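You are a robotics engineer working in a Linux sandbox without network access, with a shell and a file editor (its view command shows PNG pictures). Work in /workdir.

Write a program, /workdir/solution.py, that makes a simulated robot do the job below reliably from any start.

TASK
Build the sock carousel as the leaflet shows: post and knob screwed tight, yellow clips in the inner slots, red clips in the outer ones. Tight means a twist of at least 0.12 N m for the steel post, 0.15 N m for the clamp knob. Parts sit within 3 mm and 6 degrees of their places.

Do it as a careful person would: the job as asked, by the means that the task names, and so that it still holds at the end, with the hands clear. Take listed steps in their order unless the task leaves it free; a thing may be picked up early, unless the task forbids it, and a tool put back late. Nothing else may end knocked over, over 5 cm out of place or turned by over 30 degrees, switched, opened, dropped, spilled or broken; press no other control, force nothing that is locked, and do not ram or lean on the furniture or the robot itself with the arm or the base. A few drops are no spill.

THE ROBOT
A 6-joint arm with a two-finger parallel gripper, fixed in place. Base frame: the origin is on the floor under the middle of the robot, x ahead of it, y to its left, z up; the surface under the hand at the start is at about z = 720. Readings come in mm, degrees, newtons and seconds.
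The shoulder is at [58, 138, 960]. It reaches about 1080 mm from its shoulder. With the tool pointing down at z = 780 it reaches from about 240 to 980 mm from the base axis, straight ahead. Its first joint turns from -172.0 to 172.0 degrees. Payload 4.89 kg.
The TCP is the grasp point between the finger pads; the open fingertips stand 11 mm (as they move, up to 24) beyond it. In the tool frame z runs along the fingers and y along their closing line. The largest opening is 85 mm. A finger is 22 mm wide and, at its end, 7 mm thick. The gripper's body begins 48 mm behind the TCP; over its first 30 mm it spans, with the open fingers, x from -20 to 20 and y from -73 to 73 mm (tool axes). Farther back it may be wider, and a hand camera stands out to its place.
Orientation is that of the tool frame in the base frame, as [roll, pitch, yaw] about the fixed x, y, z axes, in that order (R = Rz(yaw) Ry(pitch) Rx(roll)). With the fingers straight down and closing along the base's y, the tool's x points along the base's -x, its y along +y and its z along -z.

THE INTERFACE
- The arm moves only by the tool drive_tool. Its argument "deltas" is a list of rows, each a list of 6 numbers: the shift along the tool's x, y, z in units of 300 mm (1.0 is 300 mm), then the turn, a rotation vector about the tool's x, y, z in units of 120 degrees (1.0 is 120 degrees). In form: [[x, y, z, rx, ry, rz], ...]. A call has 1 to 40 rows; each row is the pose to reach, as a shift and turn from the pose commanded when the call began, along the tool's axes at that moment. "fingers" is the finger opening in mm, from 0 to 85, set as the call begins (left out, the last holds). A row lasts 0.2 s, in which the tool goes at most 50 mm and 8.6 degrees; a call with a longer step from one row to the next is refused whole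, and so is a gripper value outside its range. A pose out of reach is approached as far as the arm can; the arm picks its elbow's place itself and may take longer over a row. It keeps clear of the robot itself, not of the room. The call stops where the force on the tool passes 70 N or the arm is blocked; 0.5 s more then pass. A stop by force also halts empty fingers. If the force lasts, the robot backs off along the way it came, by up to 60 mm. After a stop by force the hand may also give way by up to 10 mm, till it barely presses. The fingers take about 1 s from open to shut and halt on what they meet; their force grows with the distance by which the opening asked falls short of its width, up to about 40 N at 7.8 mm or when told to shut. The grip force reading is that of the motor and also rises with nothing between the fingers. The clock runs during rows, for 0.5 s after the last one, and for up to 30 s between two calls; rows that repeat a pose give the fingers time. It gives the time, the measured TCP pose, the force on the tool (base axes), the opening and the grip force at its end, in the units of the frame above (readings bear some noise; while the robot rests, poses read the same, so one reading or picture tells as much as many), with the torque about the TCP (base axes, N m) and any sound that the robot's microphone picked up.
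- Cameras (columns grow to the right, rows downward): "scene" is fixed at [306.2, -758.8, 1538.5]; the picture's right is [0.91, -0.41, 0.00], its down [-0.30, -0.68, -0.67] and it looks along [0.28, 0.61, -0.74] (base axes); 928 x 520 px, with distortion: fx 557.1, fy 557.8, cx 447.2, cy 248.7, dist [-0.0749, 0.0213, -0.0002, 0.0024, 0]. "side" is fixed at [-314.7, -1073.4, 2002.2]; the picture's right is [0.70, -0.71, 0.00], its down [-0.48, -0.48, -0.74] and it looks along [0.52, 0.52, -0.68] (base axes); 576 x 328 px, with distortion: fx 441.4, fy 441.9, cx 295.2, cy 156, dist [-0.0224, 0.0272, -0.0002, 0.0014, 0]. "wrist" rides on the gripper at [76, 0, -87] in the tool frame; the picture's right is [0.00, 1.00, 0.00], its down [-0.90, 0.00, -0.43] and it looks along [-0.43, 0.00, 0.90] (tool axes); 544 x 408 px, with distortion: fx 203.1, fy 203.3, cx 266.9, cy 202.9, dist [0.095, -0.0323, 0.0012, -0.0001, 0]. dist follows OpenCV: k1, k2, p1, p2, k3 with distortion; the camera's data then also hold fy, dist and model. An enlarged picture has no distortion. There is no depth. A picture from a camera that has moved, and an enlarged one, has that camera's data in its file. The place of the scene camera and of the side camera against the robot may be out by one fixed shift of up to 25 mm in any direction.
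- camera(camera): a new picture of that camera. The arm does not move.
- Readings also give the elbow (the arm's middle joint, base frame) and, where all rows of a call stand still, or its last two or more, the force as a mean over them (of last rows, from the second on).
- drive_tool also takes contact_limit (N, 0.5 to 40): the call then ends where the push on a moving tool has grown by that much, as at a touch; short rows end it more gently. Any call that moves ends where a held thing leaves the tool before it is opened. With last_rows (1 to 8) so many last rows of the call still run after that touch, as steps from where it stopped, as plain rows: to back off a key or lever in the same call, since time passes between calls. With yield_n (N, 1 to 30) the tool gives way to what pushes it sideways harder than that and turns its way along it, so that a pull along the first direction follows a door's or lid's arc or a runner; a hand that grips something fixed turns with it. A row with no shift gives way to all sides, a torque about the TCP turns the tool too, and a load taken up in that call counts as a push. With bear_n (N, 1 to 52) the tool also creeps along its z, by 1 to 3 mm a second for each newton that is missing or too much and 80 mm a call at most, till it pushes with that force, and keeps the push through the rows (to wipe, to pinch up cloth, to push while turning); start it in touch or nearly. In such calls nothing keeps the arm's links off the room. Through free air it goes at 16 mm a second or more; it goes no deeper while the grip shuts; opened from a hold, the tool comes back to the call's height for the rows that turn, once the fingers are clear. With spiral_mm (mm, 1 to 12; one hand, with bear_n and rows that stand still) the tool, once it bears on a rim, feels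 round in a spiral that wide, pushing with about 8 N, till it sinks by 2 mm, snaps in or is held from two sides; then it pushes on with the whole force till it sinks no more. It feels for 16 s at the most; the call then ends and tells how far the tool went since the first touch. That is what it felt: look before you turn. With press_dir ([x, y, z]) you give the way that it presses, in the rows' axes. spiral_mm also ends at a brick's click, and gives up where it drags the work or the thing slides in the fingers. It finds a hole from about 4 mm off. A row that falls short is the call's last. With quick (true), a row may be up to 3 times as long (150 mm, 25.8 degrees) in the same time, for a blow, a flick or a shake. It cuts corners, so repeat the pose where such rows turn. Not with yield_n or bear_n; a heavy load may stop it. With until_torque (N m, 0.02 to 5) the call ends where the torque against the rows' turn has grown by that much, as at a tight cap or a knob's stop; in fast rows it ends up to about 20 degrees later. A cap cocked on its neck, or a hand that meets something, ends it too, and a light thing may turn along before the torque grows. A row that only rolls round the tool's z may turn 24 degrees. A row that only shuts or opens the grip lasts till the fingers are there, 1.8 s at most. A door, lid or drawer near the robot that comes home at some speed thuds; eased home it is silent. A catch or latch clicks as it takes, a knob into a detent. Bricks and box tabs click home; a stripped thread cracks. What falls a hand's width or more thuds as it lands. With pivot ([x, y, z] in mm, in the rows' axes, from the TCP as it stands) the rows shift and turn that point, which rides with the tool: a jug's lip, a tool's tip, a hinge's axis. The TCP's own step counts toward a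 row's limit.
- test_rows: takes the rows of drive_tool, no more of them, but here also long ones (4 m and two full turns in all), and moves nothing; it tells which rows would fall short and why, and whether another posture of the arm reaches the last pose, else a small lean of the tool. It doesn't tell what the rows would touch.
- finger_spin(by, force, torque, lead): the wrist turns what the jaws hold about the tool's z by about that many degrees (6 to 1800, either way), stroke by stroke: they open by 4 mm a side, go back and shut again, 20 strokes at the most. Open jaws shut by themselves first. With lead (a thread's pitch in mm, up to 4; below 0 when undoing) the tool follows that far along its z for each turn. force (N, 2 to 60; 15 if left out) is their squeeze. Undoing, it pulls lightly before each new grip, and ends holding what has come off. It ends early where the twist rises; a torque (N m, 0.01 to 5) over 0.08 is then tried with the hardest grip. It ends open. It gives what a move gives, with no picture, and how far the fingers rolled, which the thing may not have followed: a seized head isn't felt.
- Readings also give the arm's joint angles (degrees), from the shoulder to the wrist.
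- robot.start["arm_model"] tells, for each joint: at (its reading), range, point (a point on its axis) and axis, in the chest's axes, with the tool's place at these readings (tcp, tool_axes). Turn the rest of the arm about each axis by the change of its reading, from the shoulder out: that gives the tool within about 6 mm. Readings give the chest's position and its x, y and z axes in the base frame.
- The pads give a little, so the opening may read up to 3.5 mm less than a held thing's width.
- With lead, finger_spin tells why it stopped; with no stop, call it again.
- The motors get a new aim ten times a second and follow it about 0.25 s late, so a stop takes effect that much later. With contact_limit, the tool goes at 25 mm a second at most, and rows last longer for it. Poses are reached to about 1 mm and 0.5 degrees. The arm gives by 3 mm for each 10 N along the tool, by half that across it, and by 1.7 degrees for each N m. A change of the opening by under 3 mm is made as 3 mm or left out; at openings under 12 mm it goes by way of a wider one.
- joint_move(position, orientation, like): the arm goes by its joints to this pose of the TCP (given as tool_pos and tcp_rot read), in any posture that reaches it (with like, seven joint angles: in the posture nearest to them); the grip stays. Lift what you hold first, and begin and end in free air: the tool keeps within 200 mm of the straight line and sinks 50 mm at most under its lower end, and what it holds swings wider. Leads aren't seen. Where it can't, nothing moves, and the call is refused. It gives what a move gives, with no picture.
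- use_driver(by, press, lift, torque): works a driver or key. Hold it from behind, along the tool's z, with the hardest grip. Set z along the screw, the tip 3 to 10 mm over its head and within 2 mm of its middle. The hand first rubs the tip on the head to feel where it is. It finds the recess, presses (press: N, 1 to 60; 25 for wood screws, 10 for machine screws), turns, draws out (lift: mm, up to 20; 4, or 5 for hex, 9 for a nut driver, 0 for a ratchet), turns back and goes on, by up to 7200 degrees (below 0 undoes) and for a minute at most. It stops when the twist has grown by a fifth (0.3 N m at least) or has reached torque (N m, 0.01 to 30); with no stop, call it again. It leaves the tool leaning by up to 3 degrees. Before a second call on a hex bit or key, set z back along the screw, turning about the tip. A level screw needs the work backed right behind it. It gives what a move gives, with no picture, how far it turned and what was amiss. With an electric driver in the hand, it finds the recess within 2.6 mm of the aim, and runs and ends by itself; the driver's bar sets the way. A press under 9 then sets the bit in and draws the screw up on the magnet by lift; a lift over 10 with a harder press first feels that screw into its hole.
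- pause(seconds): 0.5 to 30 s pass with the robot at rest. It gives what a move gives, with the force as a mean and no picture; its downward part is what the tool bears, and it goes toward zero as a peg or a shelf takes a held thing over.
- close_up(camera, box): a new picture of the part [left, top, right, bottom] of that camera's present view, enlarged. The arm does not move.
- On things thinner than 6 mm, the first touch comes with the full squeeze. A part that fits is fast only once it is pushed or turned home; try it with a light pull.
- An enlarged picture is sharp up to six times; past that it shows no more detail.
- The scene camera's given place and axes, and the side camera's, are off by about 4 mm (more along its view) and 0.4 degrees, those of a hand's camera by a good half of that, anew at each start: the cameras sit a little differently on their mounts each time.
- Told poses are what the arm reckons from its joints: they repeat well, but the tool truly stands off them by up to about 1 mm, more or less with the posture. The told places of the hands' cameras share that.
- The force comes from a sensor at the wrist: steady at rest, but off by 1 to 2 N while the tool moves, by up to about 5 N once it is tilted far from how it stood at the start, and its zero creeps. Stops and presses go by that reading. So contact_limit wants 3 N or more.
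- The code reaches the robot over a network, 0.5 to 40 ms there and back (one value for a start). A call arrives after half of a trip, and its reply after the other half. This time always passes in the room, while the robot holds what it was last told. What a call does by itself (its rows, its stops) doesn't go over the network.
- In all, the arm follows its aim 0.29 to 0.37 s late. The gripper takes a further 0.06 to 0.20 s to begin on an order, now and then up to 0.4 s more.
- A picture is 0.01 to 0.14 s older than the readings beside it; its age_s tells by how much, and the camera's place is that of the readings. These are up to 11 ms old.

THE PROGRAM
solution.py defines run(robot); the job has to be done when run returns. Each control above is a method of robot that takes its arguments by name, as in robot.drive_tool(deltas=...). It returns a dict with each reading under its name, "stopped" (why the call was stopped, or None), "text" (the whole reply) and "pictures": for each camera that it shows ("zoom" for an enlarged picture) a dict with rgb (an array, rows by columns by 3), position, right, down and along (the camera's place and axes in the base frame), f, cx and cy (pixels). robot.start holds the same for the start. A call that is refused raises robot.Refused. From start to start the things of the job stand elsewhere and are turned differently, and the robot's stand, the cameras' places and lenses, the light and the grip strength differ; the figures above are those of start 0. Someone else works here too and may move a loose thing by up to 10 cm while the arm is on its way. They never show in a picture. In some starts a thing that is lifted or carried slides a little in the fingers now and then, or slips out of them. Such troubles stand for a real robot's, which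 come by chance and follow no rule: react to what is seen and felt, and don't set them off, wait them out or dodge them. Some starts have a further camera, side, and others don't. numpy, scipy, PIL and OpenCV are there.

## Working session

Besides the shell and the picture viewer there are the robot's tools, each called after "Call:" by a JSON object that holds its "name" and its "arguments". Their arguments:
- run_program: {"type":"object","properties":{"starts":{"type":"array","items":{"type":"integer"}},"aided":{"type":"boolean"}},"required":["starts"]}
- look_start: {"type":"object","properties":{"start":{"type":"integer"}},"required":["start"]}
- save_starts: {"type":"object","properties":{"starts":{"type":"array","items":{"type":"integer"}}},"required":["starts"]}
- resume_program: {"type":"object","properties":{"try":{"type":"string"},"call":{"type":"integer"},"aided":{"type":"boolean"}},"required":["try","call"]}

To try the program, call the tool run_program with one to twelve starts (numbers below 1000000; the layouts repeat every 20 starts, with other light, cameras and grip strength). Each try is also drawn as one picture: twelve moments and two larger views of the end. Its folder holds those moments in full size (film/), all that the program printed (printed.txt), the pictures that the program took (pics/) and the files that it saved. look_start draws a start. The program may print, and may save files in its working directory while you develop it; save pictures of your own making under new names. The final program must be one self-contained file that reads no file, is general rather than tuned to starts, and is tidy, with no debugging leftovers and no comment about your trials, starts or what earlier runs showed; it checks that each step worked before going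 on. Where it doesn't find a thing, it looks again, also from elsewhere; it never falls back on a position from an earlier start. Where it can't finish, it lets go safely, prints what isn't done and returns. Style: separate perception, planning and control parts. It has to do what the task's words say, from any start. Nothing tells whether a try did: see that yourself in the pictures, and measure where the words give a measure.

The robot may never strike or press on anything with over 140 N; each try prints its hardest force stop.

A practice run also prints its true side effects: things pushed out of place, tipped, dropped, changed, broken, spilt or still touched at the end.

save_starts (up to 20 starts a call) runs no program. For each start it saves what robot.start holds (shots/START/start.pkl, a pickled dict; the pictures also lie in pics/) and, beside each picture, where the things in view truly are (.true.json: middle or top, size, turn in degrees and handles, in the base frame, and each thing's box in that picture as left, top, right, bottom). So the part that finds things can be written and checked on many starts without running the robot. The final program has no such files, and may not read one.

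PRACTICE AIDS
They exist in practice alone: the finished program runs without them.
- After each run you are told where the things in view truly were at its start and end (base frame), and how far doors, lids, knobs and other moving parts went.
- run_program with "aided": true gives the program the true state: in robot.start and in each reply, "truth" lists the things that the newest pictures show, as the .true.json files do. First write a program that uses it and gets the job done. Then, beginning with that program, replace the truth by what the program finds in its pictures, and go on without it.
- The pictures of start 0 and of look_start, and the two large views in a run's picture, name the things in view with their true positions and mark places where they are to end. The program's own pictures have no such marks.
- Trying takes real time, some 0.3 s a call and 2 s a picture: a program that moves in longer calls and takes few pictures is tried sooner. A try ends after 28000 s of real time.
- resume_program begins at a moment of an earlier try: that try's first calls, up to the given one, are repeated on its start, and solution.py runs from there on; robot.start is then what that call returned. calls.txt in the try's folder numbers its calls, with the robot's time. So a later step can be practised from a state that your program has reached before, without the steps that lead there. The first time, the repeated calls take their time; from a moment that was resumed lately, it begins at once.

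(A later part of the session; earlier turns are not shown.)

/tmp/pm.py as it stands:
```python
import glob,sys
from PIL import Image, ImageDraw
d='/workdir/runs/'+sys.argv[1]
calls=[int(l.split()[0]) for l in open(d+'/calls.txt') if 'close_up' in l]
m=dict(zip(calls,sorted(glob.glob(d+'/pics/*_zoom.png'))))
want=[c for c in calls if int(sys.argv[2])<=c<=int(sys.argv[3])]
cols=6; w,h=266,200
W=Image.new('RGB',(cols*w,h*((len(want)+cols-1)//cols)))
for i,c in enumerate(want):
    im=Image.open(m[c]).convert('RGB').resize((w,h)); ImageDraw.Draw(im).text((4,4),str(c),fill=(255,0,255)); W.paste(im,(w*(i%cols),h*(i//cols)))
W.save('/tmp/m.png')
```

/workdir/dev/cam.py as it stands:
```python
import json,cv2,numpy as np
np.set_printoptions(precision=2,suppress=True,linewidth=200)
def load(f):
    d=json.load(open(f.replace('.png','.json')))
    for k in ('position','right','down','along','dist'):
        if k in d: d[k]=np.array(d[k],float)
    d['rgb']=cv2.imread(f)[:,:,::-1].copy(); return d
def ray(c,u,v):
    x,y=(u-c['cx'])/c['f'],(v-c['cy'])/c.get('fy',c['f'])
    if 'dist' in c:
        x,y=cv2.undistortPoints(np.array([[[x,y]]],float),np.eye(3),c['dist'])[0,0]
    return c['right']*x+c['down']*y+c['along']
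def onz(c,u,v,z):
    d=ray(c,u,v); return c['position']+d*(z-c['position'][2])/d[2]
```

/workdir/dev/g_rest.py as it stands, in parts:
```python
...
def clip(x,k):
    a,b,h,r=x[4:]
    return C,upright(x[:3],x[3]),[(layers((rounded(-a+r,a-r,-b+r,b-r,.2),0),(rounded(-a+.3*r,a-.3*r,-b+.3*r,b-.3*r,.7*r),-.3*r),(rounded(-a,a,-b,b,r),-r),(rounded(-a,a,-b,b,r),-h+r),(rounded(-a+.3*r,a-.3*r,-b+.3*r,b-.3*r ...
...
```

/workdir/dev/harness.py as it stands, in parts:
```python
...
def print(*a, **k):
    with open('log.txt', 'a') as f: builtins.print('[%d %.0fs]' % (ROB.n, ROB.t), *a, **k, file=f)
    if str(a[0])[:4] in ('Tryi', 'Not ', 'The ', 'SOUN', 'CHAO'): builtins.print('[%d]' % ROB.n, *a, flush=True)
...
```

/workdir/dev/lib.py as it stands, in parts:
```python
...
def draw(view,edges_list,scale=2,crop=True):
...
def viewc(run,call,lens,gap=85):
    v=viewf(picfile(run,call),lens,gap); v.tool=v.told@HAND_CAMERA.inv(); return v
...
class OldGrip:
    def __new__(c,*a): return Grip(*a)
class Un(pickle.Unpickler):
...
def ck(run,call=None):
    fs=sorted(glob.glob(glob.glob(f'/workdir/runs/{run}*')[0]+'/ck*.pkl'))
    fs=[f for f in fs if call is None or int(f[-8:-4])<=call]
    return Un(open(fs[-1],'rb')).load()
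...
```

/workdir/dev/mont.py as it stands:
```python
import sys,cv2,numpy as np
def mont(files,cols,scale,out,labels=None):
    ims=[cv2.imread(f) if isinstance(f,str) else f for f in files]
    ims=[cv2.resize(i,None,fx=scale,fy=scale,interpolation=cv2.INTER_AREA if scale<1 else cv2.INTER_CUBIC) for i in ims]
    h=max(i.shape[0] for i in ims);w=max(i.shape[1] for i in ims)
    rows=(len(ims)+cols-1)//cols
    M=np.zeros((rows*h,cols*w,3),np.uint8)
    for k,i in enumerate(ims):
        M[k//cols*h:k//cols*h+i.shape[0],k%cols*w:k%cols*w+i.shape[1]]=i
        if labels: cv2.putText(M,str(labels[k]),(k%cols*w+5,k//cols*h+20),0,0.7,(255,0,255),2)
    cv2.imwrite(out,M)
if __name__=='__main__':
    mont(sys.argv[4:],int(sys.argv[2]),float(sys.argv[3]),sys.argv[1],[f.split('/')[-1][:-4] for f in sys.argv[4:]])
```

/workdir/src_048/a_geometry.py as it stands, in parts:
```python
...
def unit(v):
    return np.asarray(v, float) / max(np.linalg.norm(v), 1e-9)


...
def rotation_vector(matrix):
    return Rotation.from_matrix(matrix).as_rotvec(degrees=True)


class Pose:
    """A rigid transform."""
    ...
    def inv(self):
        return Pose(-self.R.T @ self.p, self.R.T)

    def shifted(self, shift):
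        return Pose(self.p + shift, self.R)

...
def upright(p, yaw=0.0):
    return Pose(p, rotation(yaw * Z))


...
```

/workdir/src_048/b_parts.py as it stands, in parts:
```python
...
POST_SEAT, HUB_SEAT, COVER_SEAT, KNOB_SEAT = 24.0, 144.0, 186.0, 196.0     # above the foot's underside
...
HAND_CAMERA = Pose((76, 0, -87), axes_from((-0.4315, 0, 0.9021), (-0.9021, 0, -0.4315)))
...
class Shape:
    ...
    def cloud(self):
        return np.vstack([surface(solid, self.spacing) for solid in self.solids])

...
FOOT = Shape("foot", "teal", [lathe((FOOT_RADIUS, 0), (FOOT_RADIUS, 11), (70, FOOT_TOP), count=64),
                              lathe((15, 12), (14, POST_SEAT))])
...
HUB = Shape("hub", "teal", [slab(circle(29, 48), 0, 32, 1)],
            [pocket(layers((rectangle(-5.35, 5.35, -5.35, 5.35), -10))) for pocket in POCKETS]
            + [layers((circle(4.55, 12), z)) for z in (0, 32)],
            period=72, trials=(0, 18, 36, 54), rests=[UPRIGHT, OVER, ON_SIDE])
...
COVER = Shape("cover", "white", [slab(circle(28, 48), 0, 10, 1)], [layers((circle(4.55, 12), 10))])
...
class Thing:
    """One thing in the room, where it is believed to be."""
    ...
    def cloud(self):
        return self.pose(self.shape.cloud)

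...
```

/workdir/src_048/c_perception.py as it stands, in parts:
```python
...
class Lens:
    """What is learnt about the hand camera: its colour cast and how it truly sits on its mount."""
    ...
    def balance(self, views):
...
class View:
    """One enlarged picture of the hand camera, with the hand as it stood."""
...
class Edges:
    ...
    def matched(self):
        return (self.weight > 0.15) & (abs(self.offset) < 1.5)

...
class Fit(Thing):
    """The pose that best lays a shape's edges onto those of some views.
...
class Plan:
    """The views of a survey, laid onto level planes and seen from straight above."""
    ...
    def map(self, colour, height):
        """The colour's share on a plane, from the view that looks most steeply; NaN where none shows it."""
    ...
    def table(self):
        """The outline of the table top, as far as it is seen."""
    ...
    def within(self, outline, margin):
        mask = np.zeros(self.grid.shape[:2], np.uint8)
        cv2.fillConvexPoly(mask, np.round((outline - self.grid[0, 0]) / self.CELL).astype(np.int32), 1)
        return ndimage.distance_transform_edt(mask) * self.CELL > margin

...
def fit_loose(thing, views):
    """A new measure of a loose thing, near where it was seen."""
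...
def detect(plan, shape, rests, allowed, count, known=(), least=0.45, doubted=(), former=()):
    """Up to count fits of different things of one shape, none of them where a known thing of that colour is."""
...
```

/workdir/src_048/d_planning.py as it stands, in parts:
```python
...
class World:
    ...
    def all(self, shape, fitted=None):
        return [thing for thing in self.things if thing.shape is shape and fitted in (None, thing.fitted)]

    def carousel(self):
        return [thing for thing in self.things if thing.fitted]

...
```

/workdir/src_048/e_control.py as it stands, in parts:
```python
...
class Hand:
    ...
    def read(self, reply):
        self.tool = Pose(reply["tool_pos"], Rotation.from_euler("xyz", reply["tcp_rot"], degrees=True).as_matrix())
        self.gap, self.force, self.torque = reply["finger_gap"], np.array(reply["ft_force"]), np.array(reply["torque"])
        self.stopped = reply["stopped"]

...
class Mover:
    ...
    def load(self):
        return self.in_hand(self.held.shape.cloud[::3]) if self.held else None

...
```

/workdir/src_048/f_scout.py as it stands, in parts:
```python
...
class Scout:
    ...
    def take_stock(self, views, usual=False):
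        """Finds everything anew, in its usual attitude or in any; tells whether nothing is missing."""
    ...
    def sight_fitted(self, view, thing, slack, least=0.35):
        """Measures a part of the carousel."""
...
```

```bash
cd /workdir && cat > /tmp/t5.py <<'E'
exec(open('/workdir/dev/lib.py').read())
job=ck('049_start215',133); w=job.world; lens=job.hand.lens; sc=job.scout
print([ (t.shape.name,t.pose.p) for t in w.carousel()])
hub=w.all(HUB,True)[0]
V=lambda c,g=24: viewc('048_start215',c,lens,g)
print('start',hub.pose.p-w.level*Z,hub.pose.yaw)
ims=[]
best=None
for yaw in range(0,72,9):
    f=Fit(HUB,upright(hub.pose.p,yaw),[V(188,70)],(3,3,2,1,1,8),reach=8)
    if best is None or f.support>best.support: best=f
print('188',best.pose.p-w.level*Z,best.pose.yaw,best.pose.tilt,best.support)
hub.pose=upright([*best.pose.p[:2],w.level+HUB_SEAT],best.pose.yaw)
for c in (200,219,237,273,275,295):
    v=V(c)
    f=sc.sight_fitted(v,hub,(1,1,.5,1,1,5),0.3)
    print(c,f and (f.pose.p-w.level*Z,round(f.pose.yaw,1),round(f.pose.tilt,1),round(f.support,2),f.seen))
    if f: hub.pose=f.pose; ims.append(draw(v,f.found,1,False))
cv2.imwrite('/tmp/m.png',np.vstack([np.hstack([cv2.resize(i,(480,360)) for i in (ims+[ims[0]*0]*6)[k:k+3]]) for k in (0,3)]))
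E
python3 /tmp/t5.py
```

```text
[('foot', array([ 795.31, -193.01,  718.37])), ('post', array([ 795.33, -193.01,  742.33])), ('hub', array([ 795.27, -193.01,  862.31]))]
start [ 795.27 -193.01  144.  ] -24.986582913757434
188 [ 792.9  -196.63  144.43] -28.84792779050778 0.06845373855391272 0.8859060402684564
200 (array([ 792.7 , -196.55,  144.04]), -28.9, 0.1, np.float64(0.82), 160)
219 (array([ 793.66, -197.05,  144.53]), -29.1, 1.2, np.float64(0.74), 171)
237 (array([ 793.48, -196.73,  144.71]), -29.3, 1.7, np.float64(0.66), 185)
273 (array([ 793.36, -197.09,  144.72]), -29.2, 2.4, np.float64(0.58), 98)
275 (array([ 793.17, -197.02,  144.63]), -29.1, 2.6, np.float64(0.53), 98)
295 (array([ 793.07, -196.09,  144.5 ]), -30.3, 2.3, np.float64(0.4), 167)
```

```bash
cd /workdir && cat > /tmp/t6.py <<'E'
exec(open('/workdir/dev/lib.py').read())
job=ck('049_start215',133); w=job.world; lens=job.hand.lens; sc=job.scout
V=lambda c,g=24: viewc('048_start215',c,lens,g)
ray=unit((-0.3,0,1))
for c in (305,343,369,402,435,468,501):
    v=V(c); print(c,v.tool(HAND_CAMERA.p+220*ray)-w.level*Z, round(v.focus), v.tool.R[:,2])
for c in (45,49,51,57,61,63,69,71): v=V(c); print(c,v.tool.p-w.level*Z,v.tool.R[:,2])
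E
python3 /tmp/t6.py; sed -n 40,72p runs/048_start215/calls.txt | awk '{printf "%s:%s ",$1,substr($4,1,2)}'; python3 /tmp/pm.py 048_start215 45 71
```

```text
305 [677.68 407.49  -0.51] 1012 [ 0.  0. -1.]
343 [678.7  406.38  -3.09] 994 [ 0.  0. -1.]
369 [681.19 407.95   3.31] 1021 [-0.    0.01 -1.  ]
402 [678.38 407.65  -0.75] 1012 [-0.  0. -1.]
435 [674.97 406.01  -1.09] 1002 [-0.  0. -1.]
468 [679.67 407.87  -0.89] 1021 [ 0.  0. -1.]
501 [676.35 406.48  -0.94] 1002 [-0.  0. -1.]
45 [ 697.66 -244.55   93.21] [-0.  0. -1.]
49 [ 694.84 -245.06   74.26] [-0. -0. -1.]
51 [675.66 403.63  66.49] [-0.01 -0.   -1.  ]
57 [ 621.77 -516.75  239.65] [-0.  0. -1.]
61 [ 618.06 -516.09  219.76] [ 0.01 -0.01 -1.  ]
63 [ 827.34 -209.41  221.92] [ 0.01 -0.01 -1.  ]
69 [ 795.02 -196.4   258.53] [ 0. -0. -1.]
71 [ 795.89 -193.85  223.45] [ 0. -0. -1.]
40:dr 41:dr 42:dr 43:cl 44:dr 45:cl 46:dr 47:dr 48:dr 49:cl 50:dr 51:cl 52:dr 53:dr 54:dr 55:dr 56:dr 57:cl 58:dr 59:dr 60:dr 61:cl 62:dr 63:cl 64:dr 65:dr 66:dr 67:dr 68:dr 69:cl 70:dr 71:cl 72:dr 
```

View /tmp/m.png

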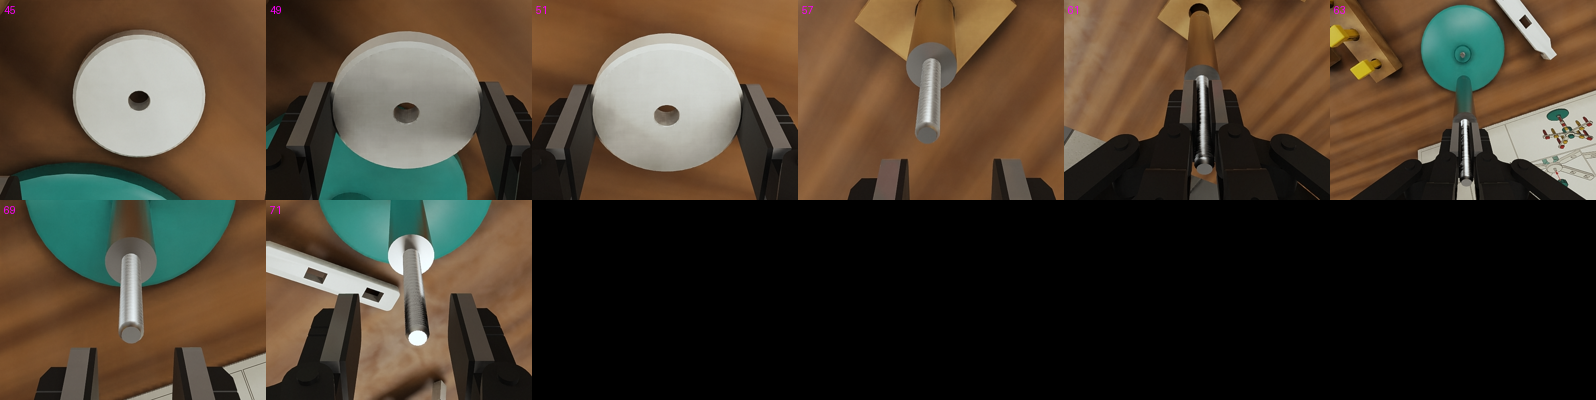

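```bash
cd /workdir && cat > /tmp/t7.py <<'E'
exec(open('/workdir/dev/lib.py').read())
job=ck('049_start215',133); w=job.world; lens=job.hand.lens; sc=job.scout
for run in ('048_start215','049_start215'):
  for c in (32,34,43,45,49,51):
    v=viewc(run,c,lens); print(run,c,v.tool.p-w.level*Z,v.tool.R[:,2],v.focus)
V=lambda c,g=24: viewc('048_start215',c,lens,g)
for dz in (0,-3,-6,-9):
  for c in (305,343,369):
    cover=Thing(COVER,upright((676,404,w.level+dz)))
    f=fit_loose(cover,[V(c,85)]); print(dz,c,f.pose.p-w.level*Z,round(f.support,2))
E
python3 /tmp/t7.py; cat runs/048_start215/calls.txt | sed -n 44,56p
```

```text
048_start215 32 [786.22  -1.59  95.02] [-0.  0. -1.] 680.4
048_start215 34 [ 852.37 -215.72  117.74] [-0. -0. -1.] 510.4
048_start215 43 [ 779.79 -184.36  327.02] [ 0. -0. -1.] 891.6
048_start215 45 [ 697.66 -244.55   93.21] [-0.  0. -1.] 913.5
048_start215 49 [ 694.84 -245.06   74.26] [-0. -0. -1.] 696.6
048_start215 51 [675.66 403.63  66.49] [-0.01 -0.   -1.  ] 700.6
049_start215 32 [785.73  -1.64  94.92] [ 0.    0.01 -1.  ] 680.4
049_start215 34 [ 853.57 -214.8   117.8 ] [-0.  0. -1.] 507.4
049_start215 43 [ 779.39 -184.7   326.82] [-0.  0. -1.] 891.6
049_start215 45 [ 697.54 -247.09   92.46] [-0.  0. -1.] 905.4
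049_start215 49 [ 695.97 -246.6    77.54] [ 0.01  0.   -1.  ] 696.6
44 97.8 s drive_tool
45 97.8 s close_up
46 101.7 s drive_tool
47 103.9 s drive_tool
48 105.4 s drive_tool
49 105.5 s close_up
50 110.2 s drive_tool
51 110.2 s close_up
52 111.4 s drive_tool
53 113.9 s drive_tool
54 115.2 s drive_tool
55 116.7 s drive_tool
56 122.6 s drive_toolTraceback (most recent call last):
  File "/tmp/t7.py", line 5, in <module>
    v=viewc(run,c,lens); print(run,c,v.tool.p-w.level*Z,v.tool.R[:,2],v.focus)
  File "<string>", line 27, in viewc
  File "<string>", line 25, in picfile
KeyError: 51
```

```bash
cd /workdir && cat > /tmp/t8.py <<'E'
exec(open('/workdir/dev/lib.py').read())
ref=ck('049_start215',32)
print('049 correction',ref.hand.lens.correction.p,rotation_vector(ref.hand.lens.correction.R))
for run in ('049_start215','048_start215'):
    job=ck('049_start215',0); w=job.world; lens=job.hand.lens; sc=job.scout
    views=[viewc(run,c,lens) for c in range(2,25,2)]
    lens.balance(views); sc.take_stock(views,usual=True)
    hub=w.all(HUB)[0]; print(run,'hub',hub.pose.p)
    cv=[viewc(run,c,lens) for c in (26,28,30,32)]
    guess=hub.pose.shifted((w.level-hub.cloud[:,2].min())*Z)
    fit=Fit(HUB,guess,cv,(8,8,2.5,0.2,0.2,8),reach=6,calibrate=True)
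    print([round(e.matched.mean(),2) for e in fit.found],fit.mount.p,rotation_vector(fit.mount.R),fit.middle-guess(HUB.centre))
    cv2.imwrite(f'/tmp/cal_{run}.png',np.hstack([cv2.resize(draw(v,[e],1,False),(400,300)) for v,e in zip(cv,fit.found)]))
cv2.imwrite('/tmp/m.png',np.vstack([cv2.imread(f'/tmp/cal_{r}.png') for r in ('049_start215','048_start215')]))
E
python3 /tmp/t8.py
```

```text
049 correction [-2.12  0.75 -3.11] [-0.02 -0.08  0.02]
049_start215 hub [786.55  23.79 717.65]
[np.float64(1.0), np.float64(1.0), np.float64(0.98), np.float64(0.91)] [-2.12  0.75 -3.11] [-0.02 -0.08  0.02] [-1.35 -2.33 -1.69]
048_start215 hub [786.53  23.85 717.71]
[np.float64(1.0), np.float64(0.0), np.float64(0.01), np.float64(0.0)] [ 1.25  1.05 -1.31] [ 0.02 -0.   -0.06] [ 0.03  1.26 -2.5 ]
```

View /tmp/m.png

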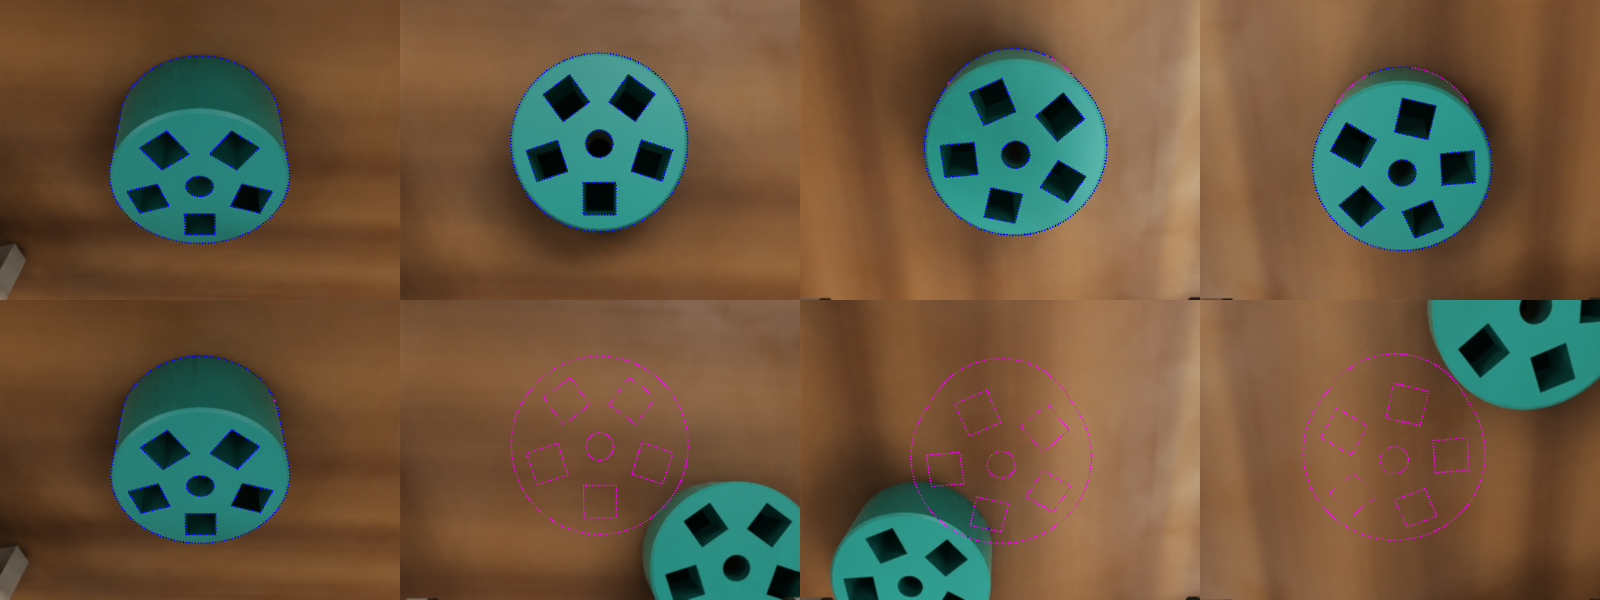

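```bash
cd /workdir && for f in runs/*/log.txt; do l=$(grep -m2 " stock " $f | tail -1 | grep -o "level [0-9.]*"); echo "$f $l"; done | grep "level 720.0" | tail -30; echo; ls runs/*/log.txt | wc -l; cat dev/harness.py | head -120
```

```text
runs/021_start77/log.txt level 720.0
runs/031_start142/log.txt level 720.0
runs/037_start169/log.txt level 720.0
runs/039_start171/log.txt level 720.0
runs/039_start180/log.txt level 720.0

137


# ---- dev harness (not in the final build)
import pickle, time, os, sys, builtins
np.set_printoptions(precision=2, suppress=True, linewidth=220)
SHAPES = {k: v for k, v in list(globals().items()) if isinstance(v, Shape)}
class Counting:
    def __init__(s, robot, n=0): s._r = robot; s.start = robot.start; s.Refused = robot.Refused; s.n = n; s.t = robot.start.get('time_s', 0); s.last = robot.start
    def __getattr__(s, k):
        f = getattr(s._r, k)
        def call(**kw):
            s.n += 1; r = f(**kw)
            if 'time_s' in r: s.t = r['time_s']; s.last = r
            if r.get('stopped'): print('   stop:', r['stopped'][:22] if 'as was asked' in r['stopped'] or 'amount asked' in r['stopped'] else r['stopped'][:200])
            for line in r.get('text', '').split('\n'):
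                if any(w in line.lower() for w in ('sound', 'heard', 'thud', 'click', 'crack', 'microph')): print('SOUND', line[:120])
            return r
        return call
ROB = None
def print(*a, **k):
    with open('log.txt', 'a') as f: builtins.print('[%d %.0fs]' % (ROB.n, ROB.t), *a, **k, file=f)
    if str(a[0])[:4] in ('Tryi', 'Not ', 'The ', 'SOUN', 'CHAO'): builtins.print('[%d]' % ROB.n, *a, flush=True)
def fp(p): return '%s yaw %.1f tilt %.1f' % (p.p.round(1), p.yaw, p.tilt)
_fit = Fit.__init__; FITS = []; COUNT = [0]
def _fit_init(self, shape, guess, *a, **k):
    _fit(self, shape, guess, *a, **k); self.guess = guess; COUNT[0] += 1
Fit.__init__ = _fit_init
def overlay(name, fits):
    v = fits[-1].views[-1]; im = np.clip(v.smooth, 0, 255).astype(np.uint8)[:, :, ::-1].copy()
    for f in fits:
        if f.views[-1] is v:
            e = f.found[-1]
            for p, m in zip(e.pixels, e.matched): cv2.circle(im, tuple(np.round(p * 16).astype(int)), 14, (255, 0, 0) if m else (255, 0, 255), -1, shift=4)
    cv2.imwrite('o%04d_%s.jpg' % (ROB.n, name), im)
def note(x, name, before, tries):
    d = before.inv() @ x.pose; c = x.shape.centre
    print('  ', name, x.shape.name, 'sup %.2f n%d' % (x.support, x.seen), 'shift', (x.pose(c) - before(c)).round(1), 'turn', (before.R @ rotation_vector(d.R)).round(1), 'tries', tries)
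    FITS[:] = [y for y in FITS if y.views[-1] is x.views[-1]] + [x]
    overlay(name, FITS) if len(FITS) == 1 else overlay(FITS[0].label, FITS)
    x.label = name
QUIET = [0]
_held = fit_held
def fit_held(shape, guess, view, floor):
    COUNT[0] = 0; x = _held(shape, guess, view, floor); note(x, 'held', guess, COUNT[0]); return x
_loose = fit_loose
_anyhow = fit_anyhow
def fit_anyhow(first, views, level):
    COUNT[0] = 0; x = _anyhow(first, views, level); FITS.clear(); note(x, 'anyhow', first.pose, COUNT[0]); overlay('anyside', [Fit(x.shape, x.pose, views[:1], (.1,) * 6, reach=1, floor=x.floor)]); return x
def fit_loose(thing, views):
    COUNT[0] = 0; x = _loose(thing, views)
    if not QUIET[0]: note(x, 'loose', thing.pose, COUNT[0])
    elif x.support < 0.6: print('   again', thing.shape.name, fp(thing.pose), 'sup %.2f n%d' % (x.support, x.seen))
    return x
_fitted = Scout.sight_fitted
def sight_fitted(self, view, thing, slack, least=0.35):
    COUNT[0] = 0; x = _fitted(self, view, thing, slack, least); note(x or _fitted(self, view, thing, slack, -1) or Fit(thing.look, thing.pose, [view], slack), 'fitted' if x else 'UNSEEN', thing.pose, COUNT[0]); return x
Scout.sight_fitted = sight_fitted
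_turn = Scout.find_turn
def find_turn(self, views):
    h = self.world.all(HUB, fitted=True); y = h[0].pose.yaw if h else 0; r = _turn(self, views)
    if h: print('   find_turn', r, round(wrap(h[0].pose.yaw - y), 1))
    return r
Scout.find_turn = find_turn
_wait = World.waiting_pose
def wait(self, tool, aside, *a):
    r = _wait(self, tool, aside, *a)
    if r is None: print('   WAIT none, lean %.0f' % (180 - tool.tilt)); return r
    d = r.p - tool.p
    if abs(np.linalg.norm(d) - aside) > 1: print('   WAIT shifted', d, 'lean %.0f' % (180 - r.tilt))
    return r
World.waiting_pose = wait
_roll = Hand.roll
def roll(self, angle, *a, **k):
    R = self.tool.R; r = _roll(self, angle, *a, **k)
    if 'until_torque' in k and angle > 5: print('   roll asked %.0f' % angle, 'off by %.1f' % wrap(rotation_vector(R.T @ self.tool.R)[2] - angle), 'ran' if r else 'MET after %.1f' % (rotation_vector(R.T @ self.tool.R)[2] % 360), 'T', self.torque, 'F', self.force)
    return r
Hand.roll = roll
_tighten = Job.tighten
def tighten(self, o):
    n = ROB.n; r = _tighten(self, o); print('   TIGHTEN %.2f' % r, 'calls', ROB.n - n); return r
Job.tighten = tighten
_take = Mover.take
def take(self, *a):
    _take(self, *a)
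    if self.held.shape is POST: print('   GRIPFORCE', ROB.last['finger_force'])
Mover.take = take
_carry = Job.carry
def carry(self, route, site, over):
    print('   CARRY', self.world.all(FOOT)[0].pose.p, '->', site, 'over', round(over), self.world.handle().shape.name); r = _carry(self, route, site, over); print('   carried to', self.world.all(FOOT)[0].pose.p); return r
Job.carry = carry
_route = World.route
def route(self, thing, goals, rise, *a):
    t = time.process_time(); r = _route(self, thing, goals, rise, *a)
    if r is None: print('   route', thing.shape.name, fp(thing.pose), None, '%.1fs' % (time.process_time() - t))
    else:
        a, b = thing.pose @ r.grip.tool, r.goal @ r.grip.tool
        print('   route', thing.shape.name, fp(thing.pose), 'cost %.1f' % r.cost, 'at', r.grip.tool.p.round(), 'lean %.0f/%.0f j6 %.0f/%.0f' % (180 - a.tilt, 180 - b.tilt, self.reach.roll(a), self.reach.roll(b)), 'open', r.opening, '' if r.final else 'VIA ' + fp(r.goal), '%.1fs' % (time.process_time() - t))
    return r
World.route = route
_move = Hand.follow
def move(self, goals, **k):
    r = _move(self, goals, **k)
    if 'contact_limit' in k or os.environ.get('ALLMOVES'): print('   move err', self.tool.p - goals[-1].p, 'F', self.force, 'gap', self.gap)
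    return r
Hand.follow = move
_feel = Hand.feel_in
def feel(self, *a):
    p = self.tool.p; _feel(self, *a); print('   SPIRAL', self.tool.p - p, self.force, ROB.last['text'][:200].replace('\n', ' '))
Hand.feel_in = feel
_stock = Scout.take_stock
def stock(self, *a, **k):
    t = time.process_time(); old = list(self.world.things); QUIET[0] = 1; r = _stock(self, *a, **k); QUIET[0] = 0
    print('   stock', r, dict(collections.Counter(t.shape.name for t in self.world.loose())), '%.1fs' % (time.process_time() - t), 'level %.1f' % self.world.level)
    if any(t.shape in PARTS for t in old):
        for x in self.world.loose():
            if x not in old: print('     new', x.shape.name, fp(x.pose))
    return r
Scout.take_stock = stock
class Pk(pickle.Pickler):
    def persistent_id(s, o):
```

```bash
cd /workdir && cat > /tmp/t9.py <<'E'
exec(open('/workdir/dev/lib.py').read())
import os
for d in sorted(glob.glob('/workdir/runs/0[2-4]*/log.txt')):
    run=d.split('/')[-2]
    fs=sorted(glob.glob(f'/workdir/runs/{run}/ck*.pkl'))
    if len(fs)<2 or not fs[0].endswith('ck0000.pkl'): continue
    try: job=Un(open(fs[1],'rb')).load()
    except Exception as e: continue
    c=job.hand.lens.correction
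    if np.linalg.norm(c.p)<1e-6 or np.linalg.norm(c.p)>5 or abs(job.world.level-720)>2.5: print(run,fs[1][-10:],c.p,rotation_vector(c.R),round(job.world.level,2))
E
python3 /tmp/t9.py
```

```text
020_start67 ck0020.pkl [1.36 0.53 6.09] [-0.2   0.09  0.  ] 719.64
026_start80 ck0030.pkl [-2.16  1.65  4.59] [-0.35  0.11  0.06] 719.61
026_start84 ck0032.pkl [-0.49 -0.94 -6.87] [-0.08 -0.11 -0.07] 718.87
030_start133 ck0032.pkl [1.15 0.7  6.59] [-0.04 -0.02 -0.01] 719.63
031_start148 ck0032.pkl [-2.42 -1.45 -4.42] [ 0.01 -0.11 -0.05] 718.77
037_start157 ck0032.pkl [ 0.63 -1.48  5.16] [-0.19 -0.05 -0.05] 719.04
037_start169 ck0050.pkl [0. 0. 0.] [0. 0. 0.] 720.0
039_start171 ck0032.pkl [0. 0. 0.] [0. 0. 0.] 720.0
039_start177 ck0032.pkl [1.67 3.76 3.52] [-0.35 -0.03 -0.06] 718.42
039_start180 ck0030.pkl [0. 0. 0.] [0. 0. 0.] 720.0
040_start183 ck0032.pkl [-0.16 -1.04 -6.86] [-0.15  0.01 -0.03] 718.5
```

```bash
cd /workdir && cat > /tmp/t8.py <<'E'
exec(open('/workdir/dev/lib.py').read())
rows=[]
for run in ('037_start169','039_start171','039_start180'):
    job=ck('049_start215',0); w=job.world; lens=job.hand.lens; sc=job.scout
    w.reach=ck(run,0).world.reach
    calls=[int(l.split()[0]) for l in open(f'/workdir/runs/{run}/calls.txt') if 'close_up' in l]
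    views=[viewc(run,c,lens) for c in calls[:12]]
    lens.balance(views); sc.take_stock(views,usual=True)
    print(run,'hub',[h.pose.p for h in w.all(HUB)], calls[:20])
    cv=[viewc(run,c,lens) for c in calls[12:16]]
    if w.all(HUB):
        hub=w.all(HUB)[0]
        guess=hub.pose.shifted((w.level-hub.cloud[:,2].min())*Z)
        fit=Fit(HUB,guess,cv,(8,8,2.5,0.2,0.2,8),reach=6,calibrate=True)
        print([round(e.matched.mean(),2) for e in fit.found],fit.mount.p,rotation_vector(fit.mount.R),fit.middle-guess(HUB.centre))
        rows.append(np.hstack([cv2.resize(draw(v,[e],1,False),(320,240)) for v,e in zip(cv,fit.found)]))
    else: rows.append(np.hstack([cv2.resize(draw(v,[],1,False),(320,240)) for v in cv]))
cv2.imwrite('/tmp/m.png',np.vstack(rows))
E
python3 /tmp/t8.py; for r in 037_start169 039_start171 039_start180; do head -8 runs/$r/log.txt | cut -c1-200; done
```

```text
037_start169 hub [array([ 578.37, -111.16,  719.5 ])] [2, 4, 6, 8, 10, 12, 14, 16, 18, 20, 22, 24, 26, 28, 30, 32, 34, 36, 38, 40]
[np.float64(0.0), np.float64(0.0), np.float64(0.0), np.float64(0.0)] [0. 0. 0.] [0. 0. 0.] [0. 0. 0.]
039_start171 hub [array([ 615.05, -158.86,  719.47])] [2, 4, 6, 8, 10, 12, 14, 16, 18, 20, 22, 24, 26, 28, 30, 32, 34, 43, 45, 47]
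[np.float64(0.02), np.float64(0.02), np.float64(0.03), np.float64(0.02)] [-0.31 -0.41 -0.6 ] [ 0.02 -0.01  0.  ] [-0.16 -0.45 -0.62]
039_start180 hub [array([ 434.3 , -105.55,  722.9 ])] [2, 4, 6, 8, 10, 12, 14, 16, 18, 20, 22, 24, 26, 28, 30, 32, 41, 43, 47, 49]
[np.float64(0.85), np.float64(0.5), np.float64(0.55), np.float64(nan)] [1.76 1.04 2.23] [ 0.25 -0.08 -0.03] [ 2.25  3.28 -3.67]
[0 0s] STEP find the parts
[24 32s]    stock False {'post': 1, 'hub': 1, 'arm': 4, 'cover': 1, 'knob': 1, 'yellow clip': 5, 'red clip': 5} 12.7s level 720.0
[32 61s]    stock False {'post': 1, 'hub': 1, 'arm': 4, 'cover': 1, 'knob': 1, 'yellow clip': 5, 'red clip': 5} 11.7s level 720.0
[32 61s]    stock False {'post': 1, 'hub': 1, 'arm': 4, 'cover': 1, 'knob': 1, 'yellow clip': 5, 'red clip': 5} 9.0s level 720.0
[50 108s]    stock True {'post': 1, 'hub': 1, 'arm': 5, 'cover': 1, 'knob': 1, 'yellow clip': 5, 'red clip': 5} 11.6s level 720.0
[50 108s]      new arm [904.6 204.7 719.4] yaw 178.4 tilt 179.7
[50 108s] STEP fit the post
[50 108s]    CARRY [ 766.64 -246.6   719.91] -> [ 750. -165.  720.] over 0 foot
[0 0s] STEP find the parts
[24 32s]    stock False {'post': 1, 'hub': 1, 'arm': 5, 'cover': 1, 'knob': 1, 'yellow clip': 4, 'red clip': 5} 13.8s level 720.0
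[32 62s]    stock False {'post': 1, 'hub': 1, 'arm': 5, 'cover': 1, 'knob': 1, 'yellow clip': 4, 'red clip': 5} 12.3s level 720.0
[32 62s]    stock True {'post': 1, 'hub': 1, 'arm': 5, 'cover': 1, 'knob': 1, 'yellow clip': 5, 'red clip': 5} 9.7s level 720.0
[32 62s]      new yellow clip [ 875.  -412.9  789.6] yaw -101.2 tilt 10.9
[32 62s] STEP fit the post
[32 62s]    CARRY [ 892.64 -155.65  720.03] -> [825. -60. 720.] over 0 foot
[34 88s]    fitted foot sup 0.98 n169 shift [-0.3 -0.1 -0. ] turn [-0. -0. -0.] tries 1
[0 0s] STEP find the parts
[24 33s]    stock True {'post': 1, 'hub': 1, 'arm': 5, 'cover': 1, 'knob': 1, 'yellow clip': 5, 'red clip': 5} 14.3s level 720.0
[30 61s]    stock True {'post': 1, 'hub': 1, 'arm': 5, 'cover': 1, 'knob': 1, 'yellow clip': 5, 'red clip': 5} 13.3s level 720.0
[30 61s] STEP fit the post
[30 61s]    CARRY [ 669.98 -220.44  721.43] -> [ 645. -105.  720.] over 0 foot
[32 78s]    fitted foot sup 0.98 n170 shift [0.3 2.9 1. ] turn [-0.1  0.   0. ] tries 1
[33 82s]    move err [ 0.18  0.24 -0.3 ] F [ 0.1 -0.3 -0.2] gap 21.8
[36 90s]    move err [-0.38  0.06  4.7 ] F [  0.8  -0.2 -16.1] gap 7.8/tmp/t8.py:15: RuntimeWarning: Mean of empty slice.
  print([round(e.matched.mean(),2) for e in fit.found],fit.mount.p,rotation_vector(fit.mount.R),fit.middle-guess(HUB.centre))
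numpy/_core/_methods.py:144: RuntimeWarning: invalid value encountered in scalar divide
  ret = ret.dtype.type(ret / rcount)
```

View /tmp/m.png

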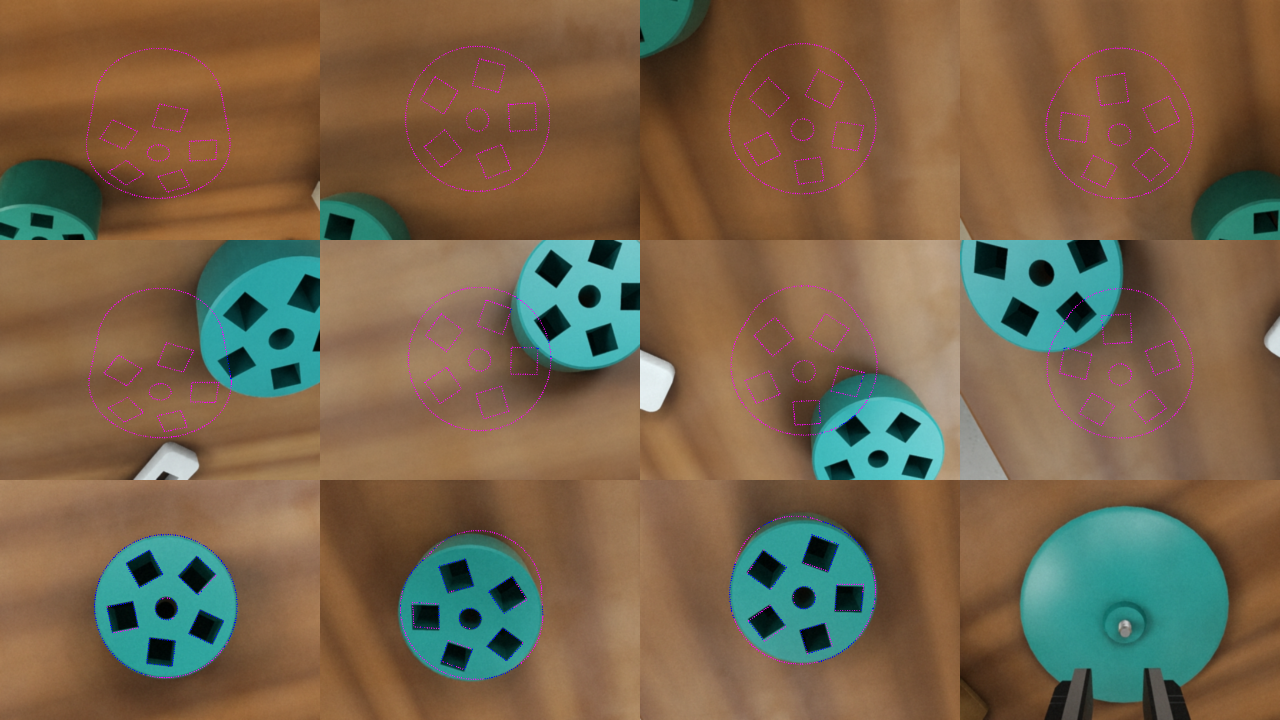

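```bash
cd /workdir && nproc && cat > /tmp/t10.py <<'E'
exec(open('/workdir/dev/lib.py').read())
import os,multiprocessing as mp
cv2.setNumThreads(1)
def one(run):
  try:
    job=ck('049_start215',0); w=job.world; lens=job.hand.lens; sc=job.scout
    calls=[int(l.split()[0]) for l in open(f'/workdir/runs/{run}/calls.txt') if 'close_up' in l]
    views=[viewc(run,c,lens) for c in calls[:12]]
    lens.balance(views)
    plan=Plan(views,720,(760,-100),760); table=plan.table(); allowed=plan.within(table,3)
    foot=detect(plan,FOOT,FOOT.rests,allowed,1,least=0.3)
    hub=detect(plan,HUB,HUB.rests[:1],allowed,1,foot,0.55)[0]
    cv=[viewc(run,c,lens) for c in calls[12:16] if c<=32]
    cv=[v for v in cv if abs(np.linalg.norm(v.told.p-hub.middle)-175)<8 or abs(np.linalg.norm(v.told.p-hub.middle)-235)<8 or abs(np.linalg.norm(v.told.p-hub.middle)-315)<8]
    return run,hub.pose.p,hub.pose.R,lens.gain,lens.table_tone,[(v.told.p,v.told.R,v.focus,v.centre,np.clip(v.smooth,0,255).astype(np.float16)) for v in cv]
  except Exception as e: return run,repr(e)
runs=[d.split('/')[-1] for d in sorted(glob.glob('/workdir/runs/0*')) if d.split('/')[-1][:3] in ('037','039','040','041','048')]
with mp.Pool(4) as p: res=p.map(one,runs)
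pickle.dump(res,open('/tmp/cal.pkl','wb'))
print(len(res),[r for r in res if len(r)==2],collections.Counter(len(r[-1]) for r in res if len(r)>2))
E
OMP_NUM_THREADS=1 timeout 570 python3 /tmp/t10.py
```

```text
2
60 [] Counter({4: 54, 3: 6})
```

```bash
cd /workdir && cat > /tmp/t11.py <<'E'
exec(open('/workdir/dev/lib.py').read())
res=pickle.load(open('/tmp/cal.pkl','rb'))
def mk(r):
    lens=Lens(); lens.gain,lens.table_tone=r[3],r[4]; vs=[]
    for p,R,f,c,im in r[5]:
        v=View.__new__(View); v.told=Pose(p,R); v.lens=lens; v.tool=v.told@HAND_CAMERA.inv(); v.gap=85; v.focus=f; v.centre=c
        v.smooth=im.astype(np.float32); v.size=np.array(v.smooth.shape[1::-1]); v.shares={}; v.screen=None; v.blockers=[]; vs.append(v)
    pose=Pose(r[1],r[2]); guess=pose.shifted((720-pose(HUB.cloud)[:,2].min())*Z)
    return lens,vs,guess
m=lambda fit:min(e.matched.mean() if len(e.offset) else 0 for e in fit.found)
if __name__=='__main__':
  for r in res:
    lens,vs,guess=mk(r)
    out=[]
    for reach in (6,12):
        fit=Fit(HUB,guess,vs,(8,8,2.5,0.2,0.2,8),reach=reach,calibrate=True); out.append(fit)
    a,b=out
    if min(m(a),m(b))<0.85 or np.linalg.norm(a.mount.p-b.mount.p)>0.4: print(r[0],len(vs),*['| %.2f %s %.2f'%(m(f),f.mount.p,(f.middle-guess(HUB.centre))[2]) for f in out])
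E
python3 /tmp/t11.py
```

```text
037_start162 4 | 0.00 [ 0.13  1.01 -2.02] -0.92 | 0.00 [ 0.13  1.   -2.02] -0.92
037_start169 4 | 0.00 [0. 0. 0.] 0.00 | 0.00 [0. 0. 0.] 0.00
039_start171 4 | 0.01 [-0.15 -0.37 -0.04] 0.30 | 0.02 [ 0.24 -1.38 -0.64] -1.93
039_start180 3 | 0.50 [1.77 1.05 2.25] -3.68 | 0.50 [1.7  1.07 2.22] -3.65
040_start182 4 | 0.00 [ 0.44 -1.21  1.24] -0.66 | 0.00 [ 0.44 -1.21  1.24] -0.66
041_start194 4 | 0.74 [ 3.64  3.68 -0.69] -2.08 | 0.73 [ 3.65  3.7  -0.68] -2.08
041_start202 4 | 0.00 [-1.7   0.96  2.24] -0.08 | 0.00 [-1.69  0.97  2.24] -0.08
048_start215 4 | 0.00 [ 1.26  1.08 -1.28] -2.51 | 0.00 [ 3.82  1.08 -0.65] -2.90
```

```bash
cd /workdir && cat > /tmp/t12.py <<'E'
__name__='x'
exec(open('/tmp/t11.py').read())
rows=[]
for r in res:
    if r[0][-3:] not in ('162','180','182','194','202'): continue
    lens,vs,guess=mk(r)
    for slack in ((8,8,2.5,0.2,0.2,8),(8,8,6,5,5,8)):
        fit=Fit(HUB,guess,vs,slack,reach=6,calibrate=True)
        print(r[0],r[1],round(Pose(r[1],r[2]).tilt,1),[round(float(e.matched.mean()),2) if len(e.offset) else None for e in fit.found],fit.mount.p,rotation_vector(fit.mount.R),fit.middle-guess(HUB.centre),round(fit.pose.tilt,1))
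        if slack[2]<3: rows.append(np.hstack(([cv2.resize(draw(v,[e],1,False),(320,240)) for v,e in zip(vs,fit.found)]+[np.zeros((240,320,3),np.uint8)])[:4]))
cv2.imwrite('/tmp/m.png',np.vstack(rows))
E
python3 /tmp/t12.py
```

```text
037_start162 [ 471.59 -124.89  717.79] 0.1 [1.0, 1.0, 0.96, None] [ 0.13  1.01 -2.02] [-0.14 -0.01 -0.  ] [ 0.84  0.1  -0.92] 0.1
037_start162 [ 471.59 -124.89  717.79] 0.1 [1.0, 1.0, 0.95, None] [ 0.19  0.93 -1.88] [-0.15 -0.03 -0.01] [ 0.85  0.1  -1.07] 0.2
039_start180 [ 434.3  -105.55  722.9 ] 7.3 [0.85, 0.5, 0.54] [1.77 1.05 2.25] [ 0.25 -0.08 -0.03] [ 2.25  3.28 -3.68] 6.9
039_start180 [ 434.3  -105.55  722.9 ] 7.3 [1.0, 0.98, 0.93] [ 0.86 -0.08  2.  ] [-0.14  0.28  0.11] [ 3.93  3.56 -3.53] 0.1
040_start182 [ 473.38 -128.02  720.37] 0.2 [1.0, 1.0, 0.93, None] [ 0.44 -1.21  1.24] [-0.08  0.02 -0.02] [-0.2   1.24 -0.66] 0.2
040_start182 [ 473.38 -128.02  720.37] 0.2 [1.0, 1.0, 0.93, None] [ 0.43 -1.21  1.33] [-0.07  0.02 -0.01] [-0.21  1.23 -0.76] 0.2
041_start194 [ 630.34 -200.04  718.77] 4.6 [0.74, 1.0, 0.82, 0.81] [ 3.64  3.68 -0.69] [ 0.79 -0.12 -0.25] [ 2.06  2.92 -2.08] 3.2
041_start194 [ 630.34 -200.04  718.77] 4.6 [1.0, 1.0, 1.0, 0.98] [ 2.93  1.24 -0.58] [-0.06  0.1   0.05] [ 2.79  2.99 -2.56] 0.0
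041_start202 [ 469.52 -123.85  723.24] 0.1 [1.0, 1.0, 0.93, None] [-1.7   0.96  2.24] [-0.28 -0.02  0.02] [ 3.38 -2.39 -0.08] 0.1
041_start202 [ 469.52 -123.85  723.24] 0.1 [1.0, 1.0, 0.94, None] [-1.69  0.98  2.25] [-0.28 -0.03  0.02] [ 3.37 -2.39 -0.09] 0.1
```

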